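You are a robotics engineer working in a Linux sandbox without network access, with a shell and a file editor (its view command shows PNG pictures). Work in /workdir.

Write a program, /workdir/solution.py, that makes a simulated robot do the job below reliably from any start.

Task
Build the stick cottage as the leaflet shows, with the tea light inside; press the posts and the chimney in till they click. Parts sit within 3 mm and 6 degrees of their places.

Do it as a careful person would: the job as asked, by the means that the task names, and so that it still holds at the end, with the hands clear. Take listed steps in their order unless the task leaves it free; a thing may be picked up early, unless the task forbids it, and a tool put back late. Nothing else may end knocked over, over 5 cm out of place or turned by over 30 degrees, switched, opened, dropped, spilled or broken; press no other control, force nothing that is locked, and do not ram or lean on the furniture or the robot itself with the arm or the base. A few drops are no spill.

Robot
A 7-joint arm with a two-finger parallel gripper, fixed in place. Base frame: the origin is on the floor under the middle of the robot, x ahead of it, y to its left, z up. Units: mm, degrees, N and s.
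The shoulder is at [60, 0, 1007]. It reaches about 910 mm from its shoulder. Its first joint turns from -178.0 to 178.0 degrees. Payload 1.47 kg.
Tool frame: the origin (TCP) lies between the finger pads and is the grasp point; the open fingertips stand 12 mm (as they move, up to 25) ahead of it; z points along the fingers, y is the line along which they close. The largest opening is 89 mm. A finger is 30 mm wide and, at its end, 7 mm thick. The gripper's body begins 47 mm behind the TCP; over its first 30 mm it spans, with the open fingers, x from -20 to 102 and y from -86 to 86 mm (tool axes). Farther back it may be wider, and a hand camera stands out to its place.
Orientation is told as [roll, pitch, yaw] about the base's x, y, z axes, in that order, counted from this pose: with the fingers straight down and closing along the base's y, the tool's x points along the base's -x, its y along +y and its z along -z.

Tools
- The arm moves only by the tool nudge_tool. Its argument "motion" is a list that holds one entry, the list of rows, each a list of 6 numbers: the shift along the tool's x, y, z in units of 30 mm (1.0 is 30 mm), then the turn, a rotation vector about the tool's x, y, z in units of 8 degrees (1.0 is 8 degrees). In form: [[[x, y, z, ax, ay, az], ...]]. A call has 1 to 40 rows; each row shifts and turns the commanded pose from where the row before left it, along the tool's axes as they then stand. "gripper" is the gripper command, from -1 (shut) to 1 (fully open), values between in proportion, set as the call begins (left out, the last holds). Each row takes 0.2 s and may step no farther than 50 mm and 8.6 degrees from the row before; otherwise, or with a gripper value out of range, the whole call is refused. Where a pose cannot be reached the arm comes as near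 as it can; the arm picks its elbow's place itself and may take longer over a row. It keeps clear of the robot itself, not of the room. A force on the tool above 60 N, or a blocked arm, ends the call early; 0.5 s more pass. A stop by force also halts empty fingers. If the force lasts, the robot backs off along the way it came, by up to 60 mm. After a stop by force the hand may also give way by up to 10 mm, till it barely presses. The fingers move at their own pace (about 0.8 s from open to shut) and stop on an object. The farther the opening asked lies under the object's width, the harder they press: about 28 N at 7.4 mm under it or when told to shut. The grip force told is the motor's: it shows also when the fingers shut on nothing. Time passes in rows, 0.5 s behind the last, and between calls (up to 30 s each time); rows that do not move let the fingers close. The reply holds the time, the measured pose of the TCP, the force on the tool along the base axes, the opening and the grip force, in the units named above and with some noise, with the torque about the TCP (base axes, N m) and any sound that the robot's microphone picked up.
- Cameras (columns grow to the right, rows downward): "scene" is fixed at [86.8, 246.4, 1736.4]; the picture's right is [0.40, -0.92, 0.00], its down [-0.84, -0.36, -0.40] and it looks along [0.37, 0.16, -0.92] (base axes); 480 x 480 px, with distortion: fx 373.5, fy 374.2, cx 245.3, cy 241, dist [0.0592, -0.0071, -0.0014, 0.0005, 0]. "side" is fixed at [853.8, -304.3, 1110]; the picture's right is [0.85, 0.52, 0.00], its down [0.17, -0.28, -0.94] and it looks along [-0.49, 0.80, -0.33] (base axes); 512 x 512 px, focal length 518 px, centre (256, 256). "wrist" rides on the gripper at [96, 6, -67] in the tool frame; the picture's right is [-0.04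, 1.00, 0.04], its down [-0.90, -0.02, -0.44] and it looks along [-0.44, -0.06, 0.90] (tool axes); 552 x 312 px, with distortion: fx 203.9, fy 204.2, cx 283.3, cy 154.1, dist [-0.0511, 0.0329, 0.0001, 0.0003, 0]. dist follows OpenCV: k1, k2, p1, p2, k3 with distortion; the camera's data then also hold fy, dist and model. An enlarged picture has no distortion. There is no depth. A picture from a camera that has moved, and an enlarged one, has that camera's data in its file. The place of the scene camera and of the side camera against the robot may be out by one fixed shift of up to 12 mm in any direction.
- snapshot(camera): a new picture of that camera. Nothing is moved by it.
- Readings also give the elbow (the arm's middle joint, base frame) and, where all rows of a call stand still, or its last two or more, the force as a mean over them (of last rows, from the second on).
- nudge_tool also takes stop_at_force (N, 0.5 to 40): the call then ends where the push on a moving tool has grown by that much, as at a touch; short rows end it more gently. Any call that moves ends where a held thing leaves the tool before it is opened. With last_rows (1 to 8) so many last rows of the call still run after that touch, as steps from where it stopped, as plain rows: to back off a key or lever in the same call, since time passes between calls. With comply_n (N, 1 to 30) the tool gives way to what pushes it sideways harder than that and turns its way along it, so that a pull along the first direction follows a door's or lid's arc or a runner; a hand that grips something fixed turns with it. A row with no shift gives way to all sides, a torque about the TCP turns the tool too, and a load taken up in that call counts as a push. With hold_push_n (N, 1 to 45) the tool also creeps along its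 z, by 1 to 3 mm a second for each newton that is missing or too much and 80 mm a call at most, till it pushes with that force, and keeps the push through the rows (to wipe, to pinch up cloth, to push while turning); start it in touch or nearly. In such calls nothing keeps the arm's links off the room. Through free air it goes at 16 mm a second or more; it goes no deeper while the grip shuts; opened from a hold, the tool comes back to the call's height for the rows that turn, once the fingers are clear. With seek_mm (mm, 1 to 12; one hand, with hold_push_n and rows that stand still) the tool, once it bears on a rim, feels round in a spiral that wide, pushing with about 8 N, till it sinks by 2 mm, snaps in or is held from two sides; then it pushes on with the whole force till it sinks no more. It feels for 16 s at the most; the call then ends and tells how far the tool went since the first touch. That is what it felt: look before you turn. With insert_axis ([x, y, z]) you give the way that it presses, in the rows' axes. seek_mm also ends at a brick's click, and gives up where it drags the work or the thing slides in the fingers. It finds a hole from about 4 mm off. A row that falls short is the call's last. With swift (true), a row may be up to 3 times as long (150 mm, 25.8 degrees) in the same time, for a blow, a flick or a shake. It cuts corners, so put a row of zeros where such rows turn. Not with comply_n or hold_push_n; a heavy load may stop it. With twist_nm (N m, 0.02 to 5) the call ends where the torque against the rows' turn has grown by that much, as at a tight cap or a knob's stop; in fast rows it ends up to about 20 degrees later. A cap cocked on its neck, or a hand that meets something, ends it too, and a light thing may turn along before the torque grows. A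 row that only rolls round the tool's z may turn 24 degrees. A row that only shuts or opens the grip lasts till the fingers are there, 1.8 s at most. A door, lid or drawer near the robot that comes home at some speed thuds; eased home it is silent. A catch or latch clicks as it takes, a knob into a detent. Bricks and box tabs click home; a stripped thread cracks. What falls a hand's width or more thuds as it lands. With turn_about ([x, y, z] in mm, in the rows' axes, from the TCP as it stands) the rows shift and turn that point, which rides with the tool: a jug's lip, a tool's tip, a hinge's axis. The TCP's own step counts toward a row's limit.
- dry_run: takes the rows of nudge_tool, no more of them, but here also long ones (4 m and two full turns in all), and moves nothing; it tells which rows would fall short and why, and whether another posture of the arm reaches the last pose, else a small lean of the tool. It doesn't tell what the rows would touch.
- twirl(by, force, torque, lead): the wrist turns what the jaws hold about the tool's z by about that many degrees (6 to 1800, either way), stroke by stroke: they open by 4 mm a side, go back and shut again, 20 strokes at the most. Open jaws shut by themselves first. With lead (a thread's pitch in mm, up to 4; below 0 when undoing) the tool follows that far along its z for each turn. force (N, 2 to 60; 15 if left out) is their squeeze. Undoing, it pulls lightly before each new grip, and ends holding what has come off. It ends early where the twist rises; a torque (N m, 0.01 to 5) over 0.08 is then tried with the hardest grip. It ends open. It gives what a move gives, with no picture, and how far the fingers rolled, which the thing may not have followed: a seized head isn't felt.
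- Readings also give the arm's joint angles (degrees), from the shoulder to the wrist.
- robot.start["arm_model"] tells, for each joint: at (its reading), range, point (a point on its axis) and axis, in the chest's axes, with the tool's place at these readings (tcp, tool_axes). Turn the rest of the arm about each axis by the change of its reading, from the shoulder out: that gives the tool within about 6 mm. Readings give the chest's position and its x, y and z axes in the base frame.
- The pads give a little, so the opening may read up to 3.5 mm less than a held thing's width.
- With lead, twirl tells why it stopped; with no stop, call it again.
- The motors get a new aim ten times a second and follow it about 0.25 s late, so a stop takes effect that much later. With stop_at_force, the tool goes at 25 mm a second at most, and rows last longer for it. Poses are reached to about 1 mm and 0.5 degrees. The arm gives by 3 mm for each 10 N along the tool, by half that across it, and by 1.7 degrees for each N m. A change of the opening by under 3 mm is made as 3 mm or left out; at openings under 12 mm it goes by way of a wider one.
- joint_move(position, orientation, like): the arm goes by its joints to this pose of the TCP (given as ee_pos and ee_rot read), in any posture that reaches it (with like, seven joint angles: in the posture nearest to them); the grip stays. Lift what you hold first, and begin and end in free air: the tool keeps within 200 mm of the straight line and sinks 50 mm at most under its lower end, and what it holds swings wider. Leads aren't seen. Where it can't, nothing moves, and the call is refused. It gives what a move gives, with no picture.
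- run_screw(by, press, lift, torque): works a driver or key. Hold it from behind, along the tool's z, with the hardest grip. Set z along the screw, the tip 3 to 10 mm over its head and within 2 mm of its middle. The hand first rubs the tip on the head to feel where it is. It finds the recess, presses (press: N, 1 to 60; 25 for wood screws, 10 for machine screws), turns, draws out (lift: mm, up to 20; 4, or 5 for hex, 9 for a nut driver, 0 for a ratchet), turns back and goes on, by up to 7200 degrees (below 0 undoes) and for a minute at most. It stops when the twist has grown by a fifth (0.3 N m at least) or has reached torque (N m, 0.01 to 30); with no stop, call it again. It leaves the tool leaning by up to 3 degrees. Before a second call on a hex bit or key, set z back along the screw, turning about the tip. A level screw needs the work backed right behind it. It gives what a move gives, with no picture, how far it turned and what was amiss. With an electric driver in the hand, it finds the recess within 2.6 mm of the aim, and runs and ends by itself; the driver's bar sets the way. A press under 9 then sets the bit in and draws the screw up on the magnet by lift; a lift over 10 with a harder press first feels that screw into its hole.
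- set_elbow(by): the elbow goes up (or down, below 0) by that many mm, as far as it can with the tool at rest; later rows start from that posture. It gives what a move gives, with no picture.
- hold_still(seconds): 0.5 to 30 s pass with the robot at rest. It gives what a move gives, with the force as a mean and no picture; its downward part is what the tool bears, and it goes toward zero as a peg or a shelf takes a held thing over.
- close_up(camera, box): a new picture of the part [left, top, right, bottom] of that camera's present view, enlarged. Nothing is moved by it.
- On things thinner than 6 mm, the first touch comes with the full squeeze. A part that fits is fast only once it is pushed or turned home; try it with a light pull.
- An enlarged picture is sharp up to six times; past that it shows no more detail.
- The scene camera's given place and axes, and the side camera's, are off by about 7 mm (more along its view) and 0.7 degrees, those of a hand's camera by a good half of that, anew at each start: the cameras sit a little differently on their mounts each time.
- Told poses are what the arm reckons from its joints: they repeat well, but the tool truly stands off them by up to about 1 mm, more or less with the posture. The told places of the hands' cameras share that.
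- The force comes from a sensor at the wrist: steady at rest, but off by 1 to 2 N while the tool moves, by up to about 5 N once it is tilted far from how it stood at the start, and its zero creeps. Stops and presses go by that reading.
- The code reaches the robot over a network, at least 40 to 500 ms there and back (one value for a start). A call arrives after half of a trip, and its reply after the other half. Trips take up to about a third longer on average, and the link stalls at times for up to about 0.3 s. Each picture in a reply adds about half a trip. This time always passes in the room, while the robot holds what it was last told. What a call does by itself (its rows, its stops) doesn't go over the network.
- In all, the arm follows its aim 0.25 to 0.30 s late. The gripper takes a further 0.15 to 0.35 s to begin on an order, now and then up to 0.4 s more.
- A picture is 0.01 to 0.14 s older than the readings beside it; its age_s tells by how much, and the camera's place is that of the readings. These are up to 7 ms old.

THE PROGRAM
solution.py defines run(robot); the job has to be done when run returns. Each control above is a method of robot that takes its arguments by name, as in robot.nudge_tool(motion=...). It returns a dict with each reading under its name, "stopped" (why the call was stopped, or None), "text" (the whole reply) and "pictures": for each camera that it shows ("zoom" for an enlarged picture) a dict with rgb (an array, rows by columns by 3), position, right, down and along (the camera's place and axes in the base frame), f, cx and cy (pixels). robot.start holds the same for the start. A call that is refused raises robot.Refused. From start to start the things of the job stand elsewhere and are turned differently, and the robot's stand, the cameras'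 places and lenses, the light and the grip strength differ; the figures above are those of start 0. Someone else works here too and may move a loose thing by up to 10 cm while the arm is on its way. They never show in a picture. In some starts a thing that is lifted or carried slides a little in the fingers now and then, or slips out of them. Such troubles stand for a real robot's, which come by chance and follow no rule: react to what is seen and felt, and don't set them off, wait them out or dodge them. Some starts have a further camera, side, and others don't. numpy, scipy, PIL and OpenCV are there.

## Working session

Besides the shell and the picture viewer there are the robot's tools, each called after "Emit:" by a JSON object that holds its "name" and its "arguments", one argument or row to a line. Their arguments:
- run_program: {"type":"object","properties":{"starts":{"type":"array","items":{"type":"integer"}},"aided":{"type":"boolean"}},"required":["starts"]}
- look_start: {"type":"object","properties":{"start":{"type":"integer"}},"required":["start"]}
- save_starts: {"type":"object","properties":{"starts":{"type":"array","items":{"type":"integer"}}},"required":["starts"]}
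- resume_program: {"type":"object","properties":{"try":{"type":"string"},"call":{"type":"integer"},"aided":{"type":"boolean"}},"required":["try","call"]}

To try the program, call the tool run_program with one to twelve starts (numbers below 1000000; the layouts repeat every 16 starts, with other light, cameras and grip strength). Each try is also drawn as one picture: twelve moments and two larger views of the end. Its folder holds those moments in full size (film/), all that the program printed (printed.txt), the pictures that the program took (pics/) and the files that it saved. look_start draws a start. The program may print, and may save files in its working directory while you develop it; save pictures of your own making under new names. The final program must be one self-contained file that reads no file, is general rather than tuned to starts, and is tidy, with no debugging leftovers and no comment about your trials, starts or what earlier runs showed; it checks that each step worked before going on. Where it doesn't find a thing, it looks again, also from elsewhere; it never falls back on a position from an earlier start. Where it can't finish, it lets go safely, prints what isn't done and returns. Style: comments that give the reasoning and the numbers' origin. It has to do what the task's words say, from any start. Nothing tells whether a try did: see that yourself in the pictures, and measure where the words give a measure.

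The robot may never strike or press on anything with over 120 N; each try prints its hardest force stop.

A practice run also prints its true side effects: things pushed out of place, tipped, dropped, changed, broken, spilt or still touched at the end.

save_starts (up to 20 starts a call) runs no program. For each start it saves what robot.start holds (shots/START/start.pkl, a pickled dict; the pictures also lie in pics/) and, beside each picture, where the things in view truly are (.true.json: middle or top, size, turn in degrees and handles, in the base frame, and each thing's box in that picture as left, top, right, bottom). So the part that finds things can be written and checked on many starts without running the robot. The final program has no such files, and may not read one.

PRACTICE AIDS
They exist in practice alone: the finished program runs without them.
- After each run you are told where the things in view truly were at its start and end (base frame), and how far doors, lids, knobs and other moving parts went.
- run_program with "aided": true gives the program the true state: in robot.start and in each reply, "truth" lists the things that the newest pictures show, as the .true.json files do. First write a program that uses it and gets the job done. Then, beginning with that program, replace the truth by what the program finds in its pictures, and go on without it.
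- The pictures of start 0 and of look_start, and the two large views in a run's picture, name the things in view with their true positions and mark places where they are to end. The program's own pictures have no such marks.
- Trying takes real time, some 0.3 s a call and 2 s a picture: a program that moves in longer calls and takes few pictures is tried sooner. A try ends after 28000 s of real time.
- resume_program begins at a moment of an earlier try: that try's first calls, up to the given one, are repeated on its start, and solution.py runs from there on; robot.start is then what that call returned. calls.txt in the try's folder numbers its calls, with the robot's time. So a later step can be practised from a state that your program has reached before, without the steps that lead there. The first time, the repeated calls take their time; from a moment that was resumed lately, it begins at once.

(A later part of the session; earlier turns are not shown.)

Emit:
{"name": "run_program", "arguments": {
  "starts": [411,402,404],
  "aided": true
}}

```text
start 411: the program ran to its end; ended at 913 s after 590 calls; force stops 0; side effects: none; picture: runs/025_start411/film.png
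truly, at the start (base frame, mm): plain wall panel middle [439.0, 629.0, 776.0], turned -48.0 degrees; window panel middle [344.0, 734.0, 776.0], turned -48.0 degrees; window panel middle [362.0, 559.0, 776.0], turned -48.0 degrees; door panel middle [280.0, 657.0, 776.0], turned -24.0 degrees; battery tea light middle [453.0, 211.0, 753.0], turned 159.0 degrees; stick roof middle [685.0, 301.0, 773.0], turned 115.0 degrees; picket fence middle [657.0, 129.0, 761.0], turned 149.0 degrees; picket fence middle [739.0, 170.0, 761.0], turned 133.0 degrees; grooved post middle [306.0, 459.0, 790.0], turned -48.0 degrees; grooved post middle [267.0, 502.0, 790.0], turned -48.0 degrees; grooved post middle [228.0, 546.0, 790.0], turned -48.0 degrees; grooved post middle [189.0, 589.0, 790.0], turned -48.0 degrees; chimney middle [536.0, 183.0, 747.0], turned 31.0 degrees
truly, at the end (base frame, mm): plain wall panel middle [560.0, 487.0, 792.0], turned -48.0 degrees; window panel middle [481.0, 491.0, 792.0], turned -138.0 degrees; window panel middle [556.0, 407.0, 792.0], turned -138.0 degrees; door panel middle [476.0, 411.0, 792.0], turned 132.0 degrees; battery tea light middle [519.0, 449.0, 765.0], turned -96.0 degrees; stick roof middle [518.0, 449.0, 867.0], turned 132.0 degrees; picket fence middle [401.0, 409.0, 765.0], turned 133.0 degrees; picket fence middle [467.0, 336.0, 765.0], turned -48.0 degrees; grooved post middle [522.0, 529.0, 793.0], turned -47.0 degrees; grooved post middle [598.0, 445.0, 793.0], turned -48.0 degrees; grooved post middle [438.0, 453.0, 793.0], turned -48.0 degrees; grooved post middle [514.0, 369.0, 793.0], turned -48.0 degrees; chimney middle [518.0, 449.0, 908.0], turned 126.0 degrees; cottage kit board middle [485.0, 418.0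, 744.0], turned -48.0 degrees; garden baseboard middle [499.0, 431.0, 747.0], turned -48.0 degrees
step 3 (tea light): the tea light has left its place; doing it again
The cottage is built.

start 402: the program ran to its end; ended at 978 s after 715 calls; force stops 0; side effects: none; picture: runs/025_start402/film.png
truly, at the start (base frame, mm): plain wall panel middle [170.0, 608.0, 780.0], turned -36.0 degrees; window panel middle [56.0, 692.0, 780.0], turned -36.0 degrees; window panel middle [109.0, 525.0, 780.0], turned -36.0 degrees; door panel middle [-5.0, 608.0, 780.0], turned -36.0 degrees; battery tea light middle [313.0, 158.0, 752.0], turned -173.0 degrees; stick roof middle [600.0, 316.0, 776.0], turned 169.0 degrees; picket fence middle [480.0, 122.0, 765.0], turned 131.0 degrees; picket fence middle [535.0, 191.0, 765.0], turned 160.0 degrees; grooved post middle [75.0, 415.0, 794.0], turned -36.0 degrees; grooved post middle [7.0, 455.0, 792.0], turned 140.0 degrees; grooved post middle [-19.0, 484.0, 794.0], turned 144.0 degrees; grooved post middle [-67.0, 518.0, 794.0], turned -36.0 degrees; chimney middle [402.0, 92.0, 750.0], turned -122.0 degrees; garden baseboard middle [272.0, 428.0, 750.0], turned -36.0 degrees; cottage kit board middle [261.0, 413.0, 748.0], turned -36.0 degrees
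truly, at the end (base frame, mm): plain wall panel middle [322.0, 496.0, 795.0], turned -37.0 degrees; window panel middle [242.0, 484.0, 795.0], turned -126.0 degrees; window panel middle [334.0, 417.0, 795.0], turned -126.0 degrees; door panel middle [254.0, 405.0, 795.0], turned -36.0 degrees; battery tea light middle [289.0, 450.0, 769.0], turned -143.0 degrees; stick roof middle [288.0, 450.0, 871.0], turned 144.0 degrees; picket fence middle [182.0, 388.0, 769.0], turned 143.0 degrees; picket fence middle [261.0, 330.0, 769.0], turned -37.0 degrees; grooved post middle [276.0, 529.0, 797.0], turned -125.0 degrees; grooved post middle [367.0, 462.0, 797.0], turned 144.0 degrees; grooved post middle [209.0, 438.0, 797.0], turned 144.0 degrees; grooved post middle [300.0, 371.0, 797.0], turned 54.0 degrees; chimney middle [288.0, 450.0, 912.0], turned -6.0 degrees; cottage kit board middle [261.0, 413.0, 748.0], turned -36.0 degrees; garden baseboard middle [272.0, 429.0, 750.0], turned -36.0 degrees
The cottage is built.

start 404: the program ran to its end; ended at 829 s after 539 calls; force stops 0; side effects: none; picture: runs/025_start404/film.png
truly, at the start (base frame, mm): plain wall panel middle [344.0, 689.0, 769.0], turned -40.0 degrees; window panel middle [236.0, 780.0, 769.0], turned -40.0 degrees; window panel middle [278.0, 610.0, 769.0], turned -40.0 degrees; door panel middle [191.0, 683.0, 769.0], turned 58.0 degrees; battery tea light middle [514.0, 335.0, 750.0], turned -27.0 degrees; stick roof middle [607.0, 396.0, 765.0], turned -131.0 degrees; picket fence middle [631.0, 205.0, 754.0], turned 140.0 degrees; picket fence middle [690.0, 297.0, 754.0], turned 143.0 degrees; grooved post middle [238.0, 503.0, 783.0], turned -40.0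 degrees; grooved post middle [193.0, 540.0, 783.0], turned 141.0 degrees; grooved post middle [122.0, 579.0, 781.0], turned 132.0 degrees; grooved post middle [104.0, 615.0, 783.0], turned -40.0 degrees; chimney middle [684.0, 191.0, 740.0], turned -101.0 degrees
truly, at the end (base frame, mm): plain wall panel middle [483.0, 565.0, 784.0], turned -39.0 degrees; window panel middle [404.0, 556.0, 784.0], turned -129.0 degrees; window panel middle [491.0, 485.0, 784.0], turned -129.0 degrees; door panel middle [145.0, 684.0, 746.0], turned 70.0 degrees; battery tea light middle [447.0, 520.0, 758.0], turned -24.0 degrees; stick roof middle [605.0, 394.0, 765.0], turned -130.0 degrees; picket fence middle [631.0, 203.0, 754.0], turned 141.0 degrees; picket fence middle [689.0, 296.0, 754.0], turned 144.0 degrees; grooved post middle [439.0, 600.0, 786.0], turned -40.0 degrees; grooved post middle [526.0, 529.0, 786.0], turned 141.0 degrees; grooved post middle [368.0, 513.0, 786.0], turned 140.0 degrees; grooved post middle [455.0, 442.0, 786.0], turned -40.0 degrees; chimney middle [684.0, 190.0, 740.0], turned -101.0 degrees
step 4 (plain wall): the plain wall has left its place; doing it again
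Stopped: the door panel is nowhere to be seen. Not done: step 6 (door panel), step 7 (roof
```

```bash
cd /workdir && cat runs/025_start404/printed.txt; cat runs/025_start411/printed.txt; cat runs/025_start402/printed.txt; cat dev/lg.py; ls runs/025_start404; grep -n "STEP door" runs/025_start404/log.txt; awk '/STEP door/{f=1} f' runs/025_start404/log.txt | cut -c1-170 | head -150
```

```text
step 4 (plain wall): the plain wall has left its place; doing it again
Stopped: the door panel is nowhere to be seen. Not done: step 6 (door panel), step 7 (roof
step 3 (tea light): the tea light has left its place; doing it again
The cottage is built.
The cottage is built.
# usage: lg.py run_start pattern occurrence before after   (compact call lines)
import sys,re,glob
L=open(glob.glob('/workdir/runs/'+sys.argv[1])[0]+'/log.txt').read().splitlines()
L=[l for l in L if 'cand' not in l]
i=[i for i,l in enumerate(L) if re.search(sys.argv[2],l)][int(sys.argv[3])]
for l in L[max(0,i-int(sys.argv[4])):i+1+int(sys.argv[5])]:
    if '-q' not in sys.argv: l=re.sub(r' q \[.*?\]','',l)
    l=re.sub(r'stopped in row (\d+): the force on the tool changed by as much as was asked.*','TOUCH',l)
    print(re.sub(r' +',' ',l).replace(', ',' ')[:260])
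calls.txt
film
film.png
log.pkl
log.txt
pics
printed.txt
solution.py
815:STEP door panel
STEP door panel
PLAN door panel True 1.20 slant 0.32 0.04 askew 0.00 short 0 w 2.25
   dry: would fall short: row 1 (row 1: joint 7 at its end (1 is at the shoulder); short by 39.0 mm and 57.0 degrees; another posture of the arm reaches the last pose)
      .490 t727/742 [190.8, 682.6, 867.4] [0.0, 0.0, -122.1] F [ 0.  -1.1 -0.4] w 20.20 q [88, 55, -20, 51, 17, 75, 14]  
      pic 165
confirm [-0.78 -0.19  0.03  0.18 -0.12  0.86]
   shown 0.13
MISHAP the door panel isn't where it was
      .492 t729/743 [191.5, 682.9, 922.6] [0.0, 0.1, -122.1] F [ 0.1 -0.5 -0.1] w 20.20 q [86, 56, -20, 41, 16, 84, 15]  
      .493 t730/744 [191.5, 682.7, 922.4] [0.0, 0.1, -122.1] F [ 0.  -0.8 -0.4] w 20.20 q [86, 56, -20, 41, 16, 84, 15]  {'out of reach, approached as far as the arm can'
      .495 t731/744 [191.0, 682.0, 961.7] [-0.9, 1.5, -122.1] F [-0.4 -0.7 -0.6] w 20.20 q [86, 54, -19, 38, 16, 87, 16]  
      .496 t734/746 [264.3, 635.5, 961.5] [-13.8, -0.7, -146.8] F [-0.2 -0.8 -0.3] w 88.60 q [85, 36, -25, 71, 28, 69, 23]  
      pic 166
      pic 167
      pic 168
      pic 169
      .501 t737/748 [264.1, 636.0, 961.5] [-13.9, -0.6, -146.8] F [ 0.  -0.7 -0.1] w 88.60 q [73, 34, -7, 72, 17, 66, 28]  {'out of reach, approached as far as the arm ca
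      .503 t741/751 [224.6, 602.3, 953.1] [0.0, -6.9, 109.1] F [ 0.  -0.4 -0.1] w 88.60 q [92, 28, -24, 84, 17, 64, 134]  
      pic 170
      pic 171
      pic 172
      pic 173
      .508 t744/754 [224.6, 602.3, 953.3] [-0.1, -6.9, 109.1] F [-0.2 -0.4  0.3] w 88.60 q [92, 28, -24, 84, 17, 64, 134]  {'out of reach, approached as far as the arm ca
      .510 t748/756 [52.2, 589.1, 911.3] [-28.2, 38.2, 161.8] F [-0.1 -0.7 -0.3] w 88.60 q [119, 24, -16, 105, -49, 55, 143]  
      pic 174
      pic 175
      pic 176
      pic 177
      .516 t752/760 [32.5, 689.1, 920.9] [22.4, 37.0, -132.7] F [-0.2 -0.6 -0. ] w 88.60 q [105, 49, 0, 60, -43, 77, 78]  
      pic 178
      pic 179
      pic 180
      pic 181
   cand door panel [ -1. -16.  52.] 1 0.70 0.38
   cand door panel [-303.    2.   40.] 2 0.70 0.08
   cand door panel [-335.  -26.   32.] 2 0.70 0.09
   cand door panel [-329.  -24.   31.] 2 0.70 0.13
   cand door panel [-328.  -23.   13.] 74 0.81 0.66
   cand door panel [-328.  -23.   13.] 74 0.81 0.71
   cand door panel [-328.  -23.   13.] 106 0.81 0.55
searched door panel 0.75 [155.14 681.66 744.36]
PLAN door panel True 62.34 slant 51.44 15.00 askew 24.00 short 0 w 2.25
      .524 t764/776 [32.4, 689.1, 996.0] [22.4, 37.0, -132.7] F [ 0.  -0.9  0.1] w 88.60 q [106, 48, 0, 51, -42, 85, 71]  
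      .525 t772/781 [74.9, 691.8, 794.7] [51.1, 5.9, -95.0] F [-0.4 -0.6 -0.3] w 14.80 q [104, 75, -1, 36, -47, 86, 32]  
      pic 182
confirm [ 0.02 -0.04 -0.38 -0.03 -0.46  0.05]
   shown 0.99
      .527 t774/782 [84.9, 691.8, 785.6] [51.5, 5.8, -95.0] F [-0.2 -0.8 -0.3] w 14.80 q [104, 75, -1, 37, -48, 85, 33]  
      .528 t777/784 [116.7, 691.6, 761.4] [51.6, 5.6, -95.0] F [-0.6 -0.8 -0.3] w 14.80 q [101, 75, -2, 42, -48, 80, 34]  
      pic 183
confirm [ 0.11 -0.07 -0.56 -0.02 -0.02 -0.03]
   shown 0.99
   shown 0.99
      .530 t779/787 [117.8, 692.4, 767.7] [53.0, 5.9, -95.2] F [ 0.1 -1.3  4.8] w 6.80 q [101, 76, -3, 39, -49, 82, 34]  
      .531 t784/794 [119.1, 692.3, 848.1] [51.8, 5.4, -95.2] F [-0.1 -0.6 -0.5] w 2.20 q [101, 66, -2, 45, -48, 84, 30]  
MISHAP the arm fell short of its aim
      .532 t786/795 [119.1, 692.3, 848.4] [51.8, 5.4, -95.2] F [-0.1 -0.8 -0.5] w 2.20 q [101, 66, -2, 45, -48, 84, 30]  
      .533 t790/799 [119.5, 692.2, 785.7] [52.1, 5.6, -95.2] F [-0.1 -0.4 -0.4] w 2.20 q [101, 73, -3, 42, -48, 81, 33] stopped in row 16: the force on the tool changed b
      .534 t792/802 [119.4, 692.2, 785.7] [52.1, 5.6, -95.2] F [-0.4 -0.6 -0.5] w 14.00 q [101, 73, -3, 42, -48, 82, 33]  
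      pic 184
      .536 t794/805 [75.8, 692.5, 819.2] [52.1, 5.6, -94.7] F [-0.1 -0.5 -0.3] w 14.00 q [105, 73, -2, 36, -47, 88, 31]  
      pic 185
confirm [-0.28 -0.12 -2.07  1.81 -0.38 -2.68]
   shown 0.55
   shown 0.20
MISHAP the door panel isn't where it was
      .538 t796/807 [32.1, 691.1, 853.1] [51.3, 7.5, -92.4] F [-0.5 -0.6 -0.6] w 14.00 q [108, 68, -2, 39, -47, 88, 32]  
   no route
   no route
   no route
   no route
   no route
   no route
   no route
   no route
   no route
   no route
   no route
   no route
   no route
   no route
   no route
   no route
   no route
   no route
   no route
   no route
   no route
   no route
   no route
   no route
   no route
   no route
   no route
   no route
   no route
   no route
   no route
   no route
   no route
   no route
   no route
   no route
   no route
   no route
   no route
   no route
   no route
   no route
   no route
   no route
   no route
   no route
   no route
   no route
   cand door panel [ -0. -16.  52.] 0 0.70 0.00
   cand door panel [-331.  -23.   27.] 52 0.70 0.00
   cand door panel [ 10. -16.  52.] 0 0.70 0.00
   cand door panel [-11. -16.  52.] 0 0.70 0.00
   cand door panel [-0. -5. 52.] 0 0.70 0.00
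   cand door panel [ -0. -26.  52.] 0 0.70 0.00
   cand door panel [ -0. -16.  63.] 0 0.70 0.00
   cand door panel [ -0. -16.  42.] 0 0.70 0.00
   cand door panel [ 10. -16.  52.] 0 0.70 0.00
   cand door panel [-11. -16.  52.] 0 0.70 0.00
   cand door panel [-0. -5. 52.] 0 0.70 0.00
   cand door panel [ -0. -26.  52.] 0 0.70 0.00
   cand door panel [ -0. -16.  63.] 0 0.70 0.00
   cand door panel [ -0. -16.  42.] 0 0.70 0.00
   cand door panel [ -0. -16.  52.] 0 0.70 0.00
   cand door panel [ -0. -16.  52.] 180 0.70 0.00
searched door panel 0.00 [411.69 476.79 783.4 ]
   no route
   no route
   no route
   no route
   no route
   no route
   no route
   no route
   no route
   no route
   no route
   no route
   no route
   no route
   no route
   no route
   no route
   no route
```

```bash
cd /workdir && grep -n "print" src/15_debug.py; cat src/40_arm.py
```

```text
2:np.set_printoptions(suppress=True, linewidth=250, precision=2)
7:        if globals().get('VERBOSE'): print(*a)
33:def print(*a, **k):
34:    if _LOG is None or 'trying again' not in str(a[0]): builtins.print(*([str(a[0])[:90]] if _LOG else a), **k)
# ----------------------------------------------------------------------------
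# The arm: its kinematics, and the robot's controls in terms of poses.
# ----------------------------------------------------------------------------

HAND_DOWN = np.diag([-1.0, 1, -1])   # the tool's axes at zero roll, pitch and yaw
FULL_OPENING = 89.0
ROW_UNITS = np.array([30, 30, 30, 8, 8, 8.0])
MOST_ROWS = 40
ARM_LENGTH = 642.0   # from the shoulder to the wrist's pivot, with the elbow 4 degrees from where the arm gives up


class Mishap(Exception):
    """Something went otherwise than planned; the step in hand has to be thought over."""


class NoWay(Mishap):
    """The arm can't get where it should without touching something."""


class Hopeless(Exception):
    """Trying again won't help."""


def hand_facing(azimuth):
    """The tool's axes with the fingers straight down and the camera's side toward that azimuth."""
    return turn(0, 0, azimuth + 180)[:3, :3] @ HAND_DOWN


def line_to(start, goal, step=35.0, angle_step=7.0):
    """Poses along the straight way, one for each row."""
    whole = offset(start, goal)
    n = int(max(norm(whole[:3]) / step, norm(whole[3:]) / angle_step)) + 1
    return [nudged(start, whole * (i + 1) / n) for i in range(n)]


class Arm:
    def __init__(self, robot):
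        self.robot = robot
        start, model = robot.start, robot.start["arm_model"]
        self.chest = pose(start["chest position"], np.array(start["chest axes"]).T)
        self.zero, self.pivots, self.hinges = (np.array(model[k], float) for k in ("at", "point", "axis"))
        self.zero_tool = pose(model["tcp"], np.array(model["tool_axes"]).T)
        self.shoulder = apply(self.chest, self.pivots[0])
        self.limits = np.array(model["range"], float) + (8, -8)   # room for corrections
        self.limits[3, 0] = 35   # the elbow is straight at 23 degrees, and the arm gives up some 11 before
        self.clicked = False   # set by any click that the microphone picks up
        self.held, self.in_hand = None, None   # the part in the fingers and its pose in the tool frame
        self.read(start)
        self.aim = self.tool   # the commanded pose, from which rows are counted
        self.free_force = self.force   # the last reading with the hand touching nothing
        self.lens = start["pictures"]["wrist"]
        self.mount = inv(self.tool) @ View(self.lens).told
        self.correction = np.eye(4)   # from the wrist camera's told place to its true one
        self.balance = np.ones(3)     # gains that take out its colour cast

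    def call(self, control, **arguments):
        try:
            reply = getattr(self.robot, control)(**arguments)
        except self.robot.Refused as refusal:
            raise NoWay(str(refusal)) from refusal
        self.clicked |= any(sound in str(reply.get("heard")) for sound in ("snap", "click"))
        return reply

    def read(self, reply):
        self.tool = pose(reply["ee_pos"], Rotation.from_euler("xyz", reply["ee_rot"], True).as_matrix() @ HAND_DOWN)
        self.joints = np.array(reply["joint angles"], float)
        self.force = np.array(reply.get("mean force", reply["wrist_force"]), float)
        self.opening = float(reply["width"])
        self.stopped = reply["stopped"]
        note_reply(self, reply)  #DBG

    def chain(self, joints):
        """The tool's pose, and each joint's place and axis, at these joint angles."""
        T, places, axes = self.chest, [], []
        for pivot, hinge, by in zip(self.pivots, self.hinges, np.radians(joints - self.zero)):
            places.append(T[:3, :3] @ pivot + T[:3, 3])
            axes.append(T[:3, :3] @ hinge)
            R = cv2.Rodrigues(hinge * by)[0]
            T = T @ pose(pivot - R @ pivot, R)
        return T @ self.zero_tool, np.array(places), np.array(axes)

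    def wrist(self, T):
        """From the shoulder to the point on the tool's axis that lies 76 mm beside the wrist's pivot."""
        return T[..., :3, 3] - 247 * T[..., :3, 2] - self.shoulder

    def stretch(self, T):
        """The least distance from the shoulder to the wrist's pivot."""
        wrist, axis = self.wrist(T), T[..., :3, 2]
        return np.hypot(np.sum(wrist * axis, axis=-1), norm(np.cross(wrist, axis), axis=-1) - 76)

    def reaches(self, T):
        return (norm(self.wrist(T), axis=-1) > 260) & (self.stretch(T) < ARM_LENGTH + 4)

    def eased(self, T, in_hand):
        """The pose, leant toward the shoulder by as little as brings it within reach. The foot of the part
        in the hand, or else the fingertips, stay in place."""
        centre = apply(T, (0, 0, 25) if in_hand is None else in_hand[:3, 3])
        for _ in range(8):
            if (excess := self.stretch(T) - ARM_LENGTH) < 0.1:
                break
            lever = self.shoulder + self.wrist(T) - centre
            lean = unit(np.cross(lever, self.shoulder - centre)) * min(np.degrees(excess / norm(lever)), 3)
            T = pose(centre) @ turn(*lean) @ pose(-centre) @ T
        return T

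    def posture(self, T):
        """Joint angles with the elbow up that give this pose, or None."""
        for forearm_roll in (0, 80, -80) if self.reaches(T) else ():
            q = np.array([heading(self.wrist(T)), 20, 0, 90, forearm_roll, 60, 0.0])
            q[6] = heading((inv(self.chain(q)[0]) @ T)[:3, 0])
            for _ in range(35):
                now, places, axes = self.chain(q)
                miss = offset(now, T)
                if norm(miss[:3]) < 0.3 and norm(miss[3:]) < 0.1:
                    q[[4, 6]] = (q[[4, 6]] + 180) % 360 - 180
                    if np.all((q >= self.limits[:, 0]) & (q <= self.limits[:, 1])) and abs(q[4]) < 135:
                        return q
                    break
                # A degree of turn counts as 4 mm. The upper arm's roll stays at zero: that is elbow up.
                J = np.c_[np.radians(np.cross(axes, now[:3, 3] - places)), 4 * axes].T * (np.arange(7) != 2)
                step = J.T @ np.linalg.solve(J @ J.T + 0.02 * np.eye(6), miss * (1, 1, 1, 4, 4, 4))
                q += step * min(1, 25 / np.abs(step).max())
                q[3] = max(q[3], 30)
        return None

    def rows(self, poses):
        rows, last = [], self.aim
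        for T in poses:
            step = inv(last) @ T
            rows.append((np.r_[step[:3, 3], rotvec(step)] / ROW_UNITS).tolist())
            last = T
        return rows

    def dry_run(self, poses):
        sparse = [self.eased(T, self.in_hand) for T in poses[::-1][::len(poses) // MOST_ROWS + 1][::-1]]
        text = self.call("dry_run", motion=[self.rows(sparse)])["text"]
        note('   dry:', text[:200]) if 'short' in text else None  #DBG
        return text

    def can_follow(self, poses):
        return "would fall short: row" not in self.dry_run(poses)

    def can_assume(self, T):
        """Whether some posture gives this pose without the arm meeting the robot's body."""
        verdict = self.dry_run([T])
        return "would fall short: row" not in verdict or "another posture" in verdict

    def follow(self, poses, rest=1, opening=None, touch=None, loaded=False, **extra):
        """Run through the poses. Gives True if a touch of that many newtons, as asked for, ended the move."""
        if opening is not None:
            extra["gripper"] = float(np.clip(2 * opening / FULL_OPENING - 1, -1, 1))
        if touch is not None:
            extra["stop_at_force"] = float(touch)
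        poses = [self.eased(T, self.in_hand) for T in poses + poses[-1:] * rest]
        # Leaning may have made a row longer than the 50 mm and 8.6 degrees that are allowed.
        poses = [T for a, b in zip([self.aim] + poses, poses) for T in line_to(a, b, 46, 8)]
        for first in range(0, len(poses), MOST_ROWS):
            batch, before = poses[first:first + MOST_ROWS], self.force
            self.read(self.call("nudge_tool", motion=[self.rows(batch)], **extra))
            # Counting the next rows from the measured pose makes up for this move's small miss.
            # Under load the arm stands off its aim by design, and that must not be made up for.
            self.aim = batch[-1] if loaded and not self.stopped else self.tool
            if touch is not None and "as much as was asked" in (self.stopped or ""):
                return True
            distance, turned = gap(batch[-1], self.tool)
            if self.stopped:
                raise Mishap(self.stopped)
            if not loaded and (distance > 7 or turned > 3):
                if norm(self.force - before) > 9:   # something holds it back: take the load off
                    self.aim = batch[-1]
                    self.move(self.tool, loaded=True)
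                raise Mishap("the arm fell short of its aim")
        return False

    def move(self, goal, step=35.0, **how):
        return self.follow(line_to(self.aim, goal, step), **how)

    def poise(self, goal):
        """Come to rest at a pose near by in free air, to some tenths of a millimetre."""
        goal = self.eased(goal, self.in_hand)
        for _ in range(3):
            self.move(goal, step=8, rest=2)
            distance, turned = gap(goal, self.tool)
            if distance < 0.6 and turned < 0.4:
                break
        self.free_force = self.force

    def set_opening(self, opening):
        # The fingers begin up to 0.75 s late and take 0.8 s for the whole way; a call lasts 0.5 s past its rows.
        self.follow([self.aim], rest=2 + int(abs(opening - self.opening) / 20), opening=opening)

    def push(self, limit, lowest):
        """From a light touch, push straight down in small steps until a click, that force or that height
        of the TCP; then ease off. Gives True if the force was reached."""
        start, zero, drift = self.tool, self.free_force, np.zeros(3)
        outward = unit((start[:3, 3] - self.shoulder) * (1, 1, 0))
        for _ in range(25):
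            force = self.force - zero
            if force[2] > limit or self.clicked or self.tool[2, 3] < lowest:
                break
            # The arm gives by 1 mm for 1.8 N, and as it bends the hand tips and wanders outward by a quarter
            # of that, which drags the kit along. So lean against that, and follow what sideways force is left.
            aside = np.clip(force, -8, 8) * (1, 1, 0)
            drift += 0.03 * aside
            down = np.clip((limit + 1 - force[2]) / 1.8, 1, 3.5 if force[2] > 2 else 2)
            step = drift + 0.15 * aside - down * (UP + 0.2 * outward * (force[2] > 2))
            self.follow([nudged(self.aim, np.r_[step, offset(self.tool, start)[3:]])], rest=2, loaded=True)
        reached = self.force[2] - zero[2] > limit
        self.move(self.tool, step=8)
        return reached

    def raise_elbow(self):
        """The elbow drifts sideways from move to move, and all plans take it to be up."""
        if abs(self.joints[2]) > 20:
            self.read(self.call("set_elbow", by=400))
            self.aim = self.tool

    def swing(self, goal, posture):
        """Go by the joints, in free air."""
        angles = Rotation.from_matrix(goal[:3, :3] @ HAND_DOWN).as_euler("xyz", True)
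        self.read(self.call("joint_move", position=goal[:3, 3].tolist(), orientation=angles.tolist(),
                            like=posture.tolist()))
        self.aim = self.tool
        if self.stopped:
            raise Mishap(self.stopped)

    def enlarge(self, low=(0, 0), high=(1, 1)):
        """A new wrist picture of the part between these shares of the whole view's width and height."""
        size = np.tile(self.lens["rgb"].shape[1::-1], 2)
        reply = self.call("close_up", camera="wrist", box=[int(round(v)) for v in np.r_[low, high] * size])
        note_picture(self, reply)  #DBG
        fingers = [(finger_shape(round(self.opening)), self.tool)]
        return View(reply["pictures"]["zoom"], self.correction, self.balance, fingers)

    def look(self, points, margin=8.0):
        """A wrist picture enlarged on these points, with a margin in mm."""
        size = np.array(self.lens["rgb"].shape[1::-1], float)
        local = apply(inv(self.tool @ self.mount @ self.correction), points)
        flat = np.clip(local[:, :2] / np.maximum(local[:, 2:], 20), -1.5, 1.5)
        r2 = np.sum(flat ** 2, axis=1, keepdims=True)
        k1, k2 = self.lens.get("dist", (0, 0))[:2]
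        pixels = self.lens["f"] * flat * (1 + k1 * r2 + k2 * r2 ** 2) + (self.lens["cx"], self.lens["cy"])
        pad = margin * self.lens["f"] / max(local[:, 2].mean(), 50)
        low, high = np.clip((pixels.min(0) - pad) / size, 0, 1), np.clip((pixels.max(0) + pad) / size, 0, 1)
        half = max(*(high - low), 1 / 6) / 2   # sharp up to six times
        middle = np.clip((low + high) / 2, half, 1 - half)
        return self.enlarge(middle - half, middle + half)

    def tiles(self):
        """Most of the view as four enlarged pictures: in the plain one thin parts lose their colour."""
        return [self.enlarge((x, y), (x + 0.43, y + 0.43)) for x in (0.08, 0.49) for y in (0, 0.4)]
```

```bash
cd /workdir && cat src/50_scene.py
```

```text
# ----------------------------------------------------------------------------
# What stands where, and how the hand gets about without touching it.
# ----------------------------------------------------------------------------


@dataclass(eq=False)
class Part:
    name: str
    shape: Shape
    kind: Kind = None
    pose: np.ndarray = None   # None while it isn't known where the part is
    seated: bool = False
    fallen: bool = False      # it has slipped out and hasn't been in the hand since
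    last_seen: np.ndarray = None
    blotches: np.ndarray = None

    def lose(self):
        self.last_seen, self.pose = self.pose, None

    @property
    def middle(self):
        return apply(self.pose, self.shape.middle)

    @property
    def corners(self):
        return apply(self.pose, self.shape.hull)


class Scene:
    def __init__(self, base_pose, scale):
        self.scale = scale
        self.base = Part("baseboard", baseboard_shape(scale), pose=base_pose, seated=True)
        self.kit = base_pose @ shift(0, -20 * scale, -16 * scale)   # stops hold the baseboard there
        self.holders = Part("holders", holders_shape(scale), pose=self.kit)
        self.levels = base_pose[2, 3] - scale * np.array([25, 16, 0])   # table, kit board, baseboard
        # In the order in which they are best looked for: large and plainly coloured ones first.
        stock = [(1, "roof", roof_shape(scale), ROOF)]
        stock += [(count, name, panel_shape(colour, scale), panel_kind(colour)) for count, name, colour in
                  ((1, "plain wall", "pink"), (2, "window panel", "teal"), (1, "door panel", "yellow"))]
        stock += [(1, "chimney", chimney_shape(scale), CHIMNEY), (2, "fence", fence_shape(scale), FENCE),
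                  (1, "tea light", light_shape(scale), LIGHT), (4, "post", post_shape(scale), POST)]
        self.parts = [Part(*rest) for count, *rest in stock for _ in range(count)]
        # The line on which the leaflet stands. Until that is seen, it is taken to be right behind the kit board.
        self.leaflet = self.kit @ shift(0, 178, 0)

    @property
    def bounds(self):
        """Points on the leaflet, which leans back by 35 degrees, and before the wall at the table's left end."""
        x, z = (a.ravel() for a in np.meshgrid(np.arange(-320, 321, 10), np.arange(-8, 291, 10)))
        y, height = (a.ravel() for a in np.meshgrid(np.arange(-400, 401, 25), np.arange(0, 601, 25)))
        sheet, wall = np.c_[x, 5 + 0.6 * z, z], np.c_[0 * y - 630, y, height]
        return np.vstack([apply(self.leaflet, sheet), apply(self.kit, wall)])

    def floor(self, points, spread=0.0):
        """The height of the table, kit board or baseboard under each point."""
        height = np.full(len(points), self.levels[0])
        for T, half, level in ((self.kit, (440, 160), self.levels[1]), (self.base.pose, (95, 110), self.levels[2])):
            height[np.all(np.abs(apply(inv(T), points)[:, :2]) < self.scale * np.array(half) + spread, axis=1)] = level
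        return height

    def grounded(self, part, T):
        """The pose of a lying part, lifted out of the floor: heights are seen to a millimetre only, and
        the fingertips have little more than that to take a thin one by."""
        corners = apply(T, part.shape.hull)
        sunk = np.max(self.floor(corners, spread=-3.0) - corners[:, 2])
        return raised(T, np.clip(sunk, 0, 2)) if abs(T[2, 2]) < 0.7 else T

    def in_work_area(self, points, margin=0.0):
        """Whether the points lie over the table about the kit, between its front edge and the leaflet."""
        x, y = apply(inv(self.kit), points)[:, :2].T
        behind = np.where(np.abs(x) < 330, apply(inv(self.leaflet), points)[:, 1] + 8, y - 270)
        return np.maximum.reduce([np.abs(x) - 590, -205 - y, behind]) < margin

    def holder_poses(self, part):
        return [self.kit @ pose(T[:3, 3] * self.scale, T[:3, :3]) for T in part.kind.holders]

    def fits_at(self, part, T, margin=4.0):
        """Whether the part would keep clear of all other parts at that pose."""
        neighbours = [apply(P, shape.skin) for shape, P in self.things(self.base, self.holders, part)]
        return all(part.shape.depth(apply(inv(T), points)).min() > margin for points in neighbours)

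    def free_holders(self, part):
        return [T for T in self.holder_poses(part) if self.fits_at(part, T)]

    def in_holder(self, part, T):
        return any(norm((T - H)[:3, 3]) < 6 and min(gap(T @ spin, H)[1] for spin in part.kind.spins) < 8
                   for H in self.holder_poses(part))

    def things(self, *without):
        """(shape, pose) of all that is known, as it may hide things in a picture."""
        return [(p.shape, p.pose) for p in (self.base, self.holders, *self.parts)
                if p.pose is not None and p not in without]

    def obstacles(self, *without):
        return np.vstack([self.bounds] + [apply(T, shape.skin) for shape, T in self.things(self.base, *without)])

    def ceiling(self, *without):
        """The height that no loose part exceeds, wherever someone may have put it since it was seen."""
        loose = [p for p in self.parts if not p.seated and p not in without]
        return self.levels[1] + max((np.ptp(p.shape.corners[:, 2]) for p in loose), default=0)

    def floor_room(self, tool, opening):
        """How far the hand stays over the floor, even if it leans by a degree more than it should."""
        local = hand_boxes(round(opening))[2]
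        points = apply(tool, local)
        return np.min(points[:, 2] - self.floor(points, spread=2.0) + np.radians(np.minimum(local[:, 2], 0)))


def room(points, tool, opening, enough=15.0):
    """The distance between the hand and the nearest of the points, up to enough."""
    middles, halves, edges = hand_boxes(round(opening))
    points = points[points[:, 2] > (edges @ tool[2, :3]).min() + tool[2, 3] - enough]
    low, high = (middles - halves).min(0) - enough, (middles + halves).max(0) + enough
    local = between((points - tool[:3, 3]) @ tool[:3, :3], low, high)
    if not len(local):
        return enough
    outside = np.maximum(np.abs(local[:, None] - middles) - halves, 0)
    return min(enough, np.sqrt(np.einsum("ijk,ijk->ij", outside, outside).min()))


class Pilot:
    """Takes the hand, and what it holds, from place to place."""

    def __init__(self, arm, scene):
        self.arm, self.scene = arm, scene

    def crossing(self, start, goal, q_start, q_goal):
        """A straight way on which the hand turns as the joints would turn it, so that the wrist
        goes round on the side where it has room. It starts and ends gently."""
        shares = np.linspace(0, 1, 13)
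        turns = [self.arm.chain(q_start + (q_goal - q_start) * share)[0] for share in shares]
        miss = offset(turns[0], start)[3:], offset(turns[-1], goal)[3:]
        marks = [pose(start[:3, 3] + (goal - start)[:3, 3] * share,
                      (turn(*(miss[0] * (1 - share) + miss[1] * share)) @ T)[:3, :3])
                 for share, T in zip(shares, turns)]
        rows = np.cumsum([0] + [max(d / 40, a / 7.5, 1e-3) for d, a in map(gap, marks, marks[1:])])
        n = int(rows[-1]) + 2
        paces = np.r_[0.5, np.ones(n - 2), 0.5]
        at = np.interp(np.cumsum(paces) / paces.sum() * rows[-1], rows, np.arange(13))
        return [nudged(marks[i], offset(marks[i], marks[i + 1]) * (a - i)) for a in at for i in [min(int(a), 11)]]

    def routes(self, goal, opening):
        """Ways, as the legs up and onward, that pass 12 mm clear of everything, from the lowest on. The fingers
        take the opening on the way across. Carrying low keeps a fall short, should the part slip out."""
        arm, scene, start, held = self.arm, self.scene, self.arm.aim, self.arm.held
        points = scene.obstacles(held)
        tree = cKDTree(points) if held else None
        distance, turned = gap(start, raised(goal, start[2, 3] - goal[2, 3]))
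        ceiling = scene.ceiling(held) + 4 if distance > 25 or turned > 15 else -np.inf
        openings = np.linspace(opening, arm.opening, 1 + round(abs(opening - arm.opening) / 20))

        def clear(T, margin):
            T = arm.eased(T, arm.in_hand)
            for width in openings:
                lowest = apply(T, hand_boxes(round(width))[2])[:, 2].min()
                if lowest < ceiling or scene.floor_room(T, width) < margin or room(points, T, width) < margin:
                    return False
            if not held:
                return True
            skin = apply(T @ arm.in_hand, held.shape.skin[::3])
            return (np.min(skin[:, 2] - np.maximum(scene.floor(skin, spread=margin) + 0.6 * margin, ceiling)) > 0
                    and tree.query(skin, distance_upper_bound=margin)[0].min() > 0.8 * margin)

        def column(a, b, width):
            """The upright way, or None. The arm cuts corners, so a tight way is slow and has a stop at both ends."""
            free = min(room(points, T, width) for T in line_to(a, b, 5))
            return line_to(a, b, 30) if free > 12 else [a, a, *line_to(a, b, 10), b] if free > 1.5 else None

        level = max(start[2, 3], goal[2, 3])
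        highest = max(level, scene.levels[0] + 380)
        while level <= highest:
            a, b = raised(start, level - start[2, 3]), raised(goal, level - goal[2, 3])
            level += 15
            if not (clear(a, 10) and clear(b, 10)) or (q := arm.posture(arm.eased(b, arm.in_hand))) is None:
                continue
            across = self.crossing(a, b, arm.joints, q)
            if all(clear(T, 12) for p, q in zip([a] + across, across[:-1]) for T in line_to(p, q, 12, 4)):
                up = column(raised(start, min(7, a[2, 3] - start[2, 3])), a, arm.opening)
                down = column(b, goal, opening)
                if up is None or down is None:
                    return
                wait = 4 + len(openings) - len(across) if len(openings) > 1 else 0   # rows, for the fingers
                yield up, across + [b] * wait + down
                level += 60

    def try_to_go(self, goal, opening=None, onward=()):
        """Take a clear way that the arm can follow, and go on from through the onward poses, if there is one."""
        arm = self.arm
        arm.raise_elbow()
        for up, way in self.routes(goal, arm.opening if opening is None else opening):
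            if arm.can_follow(up + way + list(onward)):
                if opening is not None and abs(opening - arm.opening) > 4 and up[-1][2, 3] > arm.aim[2, 3] + 1:
                    arm.follow(up, rest=0)
                    up = []
                arm.follow(up + way, opening=opening)
                return True
        note('   no route')  #DBG
        return False

    def go(self, goal, opening=None, onward=()):
        """Move to a pose in free air; the fingers take the opening on the way."""
        if not self.try_to_go(goal, opening, onward):
            self.go_round(goal)
            if not self.try_to_go(goal, opening, onward):
                raise NoWay("there is no clear way for the arm")

    def go_round(self, goal):
        """Take up the goal's posture by the joints, high over the kit and at an easy reach."""
        arm = self.arm

        def aloft(T):
            for reach in (450, 550, 380, 620):
                spot = arm.shoulder + reach * unit(arm.wrist(T) * (1, 1, 0)) + 247 * T[:3, 2]
                high = pose((*spot[:2], self.scene.levels[0] + 340), T[:3, :3])
                if (q := arm.posture(high)) is not None:
                    return high, q
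            raise NoWay("there is no clear way for the arm")

        if arm.aim[2, 3] < self.scene.levels[0] + 320 and not self.try_to_go(aloft(arm.aim)[0]):
            raise NoWay("there is no clear way up for the arm")
        arm.swing(*aloft(goal))

    def viewpoints(self, target, azimuth, elevation, distance, centred, facing):
        """Clear poses that put the camera about there with the target in view, beside the fingers; best first."""
        arm, points = self.arm, self.scene.obstacles()
        # Slopes of the sight line in the tool's axes: the picture's middle lies at 0.49 toward the fingers.
        low, high = ((-0.55, -0.12), (-0.35, 0.12)) if centred else ((-0.62, -0.36), (-0.2, 0.36))
        for aside, higher, farther in ((0, 0, 1), (20, 5, 1), (-20, 5, 1), (0, 10, 1.25), (45, 8, 1.1), (-45, 8, 1.1),
                                       (0, 20, 1.5), (90, 10, 1.3), (-90, 10, 1.3), (180, 0, 1.4)):
            sight = -(turn(0, 0, azimuth + aside) @ turn(0, -elevation - higher, 0))[:3, 0]
            options = []
            for side in np.arange(0, 360, 45) + azimuth + aside if facing is None else [facing]:
                R = hand_facing(side)
                local = sight @ R
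                wanted = R @ unit([*np.clip(local[:2] / local[2], low, high), 1])
                lean = angle(wanted, sight)
                R = turn(*(unit(np.cross(wanted, sight)) * lean))[:3, :3] @ R
                T = pose(target - sight * distance * farther - R @ arm.mount[:3, 3], R)
                if self.scene.floor_room(T, FULL_OPENING) > 20 and room(points, T, FULL_OPENING, 20) >= 20:
                    if (q := arm.posture(T)) is not None and q[3] > 46:
                        options.append((np.abs(q - arm.joints).max() + 3 * lean, T))
            yield from (T for _, T in sorted(options, key=lambda option: option[0])[:2])

    def view_from(self, target, azimuth, elevation, distance, centred=False, facing=None):
        """Bring the camera to look at the target from about that side. Gives False if the arm can't."""
        for T in self.viewpoints(target, azimuth, elevation, distance, centred, facing):
            with suppress(Mishap):
                if abs(self.arm.joints[2]) > 80:   # the shoulder has turned over, which raising the elbow can't undo
                    self.go_round(T)
                if self.try_to_go(T, FULL_OPENING):
                    return True
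        return False

    def look_round(self, centre, distance):
        """Wide views of a place from four sides, beginning on the side where the camera is."""
        views = []
        for aside in np.array([65, 150, -150, -65]) * (1 if self.arm.joints[6] < 0 else -1):
            if self.view_from(centre, self.outward(centre) + aside, 54, distance, centred=True):
                views += self.arm.tiles()
        return views

    def outward(self, point):
        """The azimuth from the robot to that point."""
        return heading(point - self.arm.shoulder)
```

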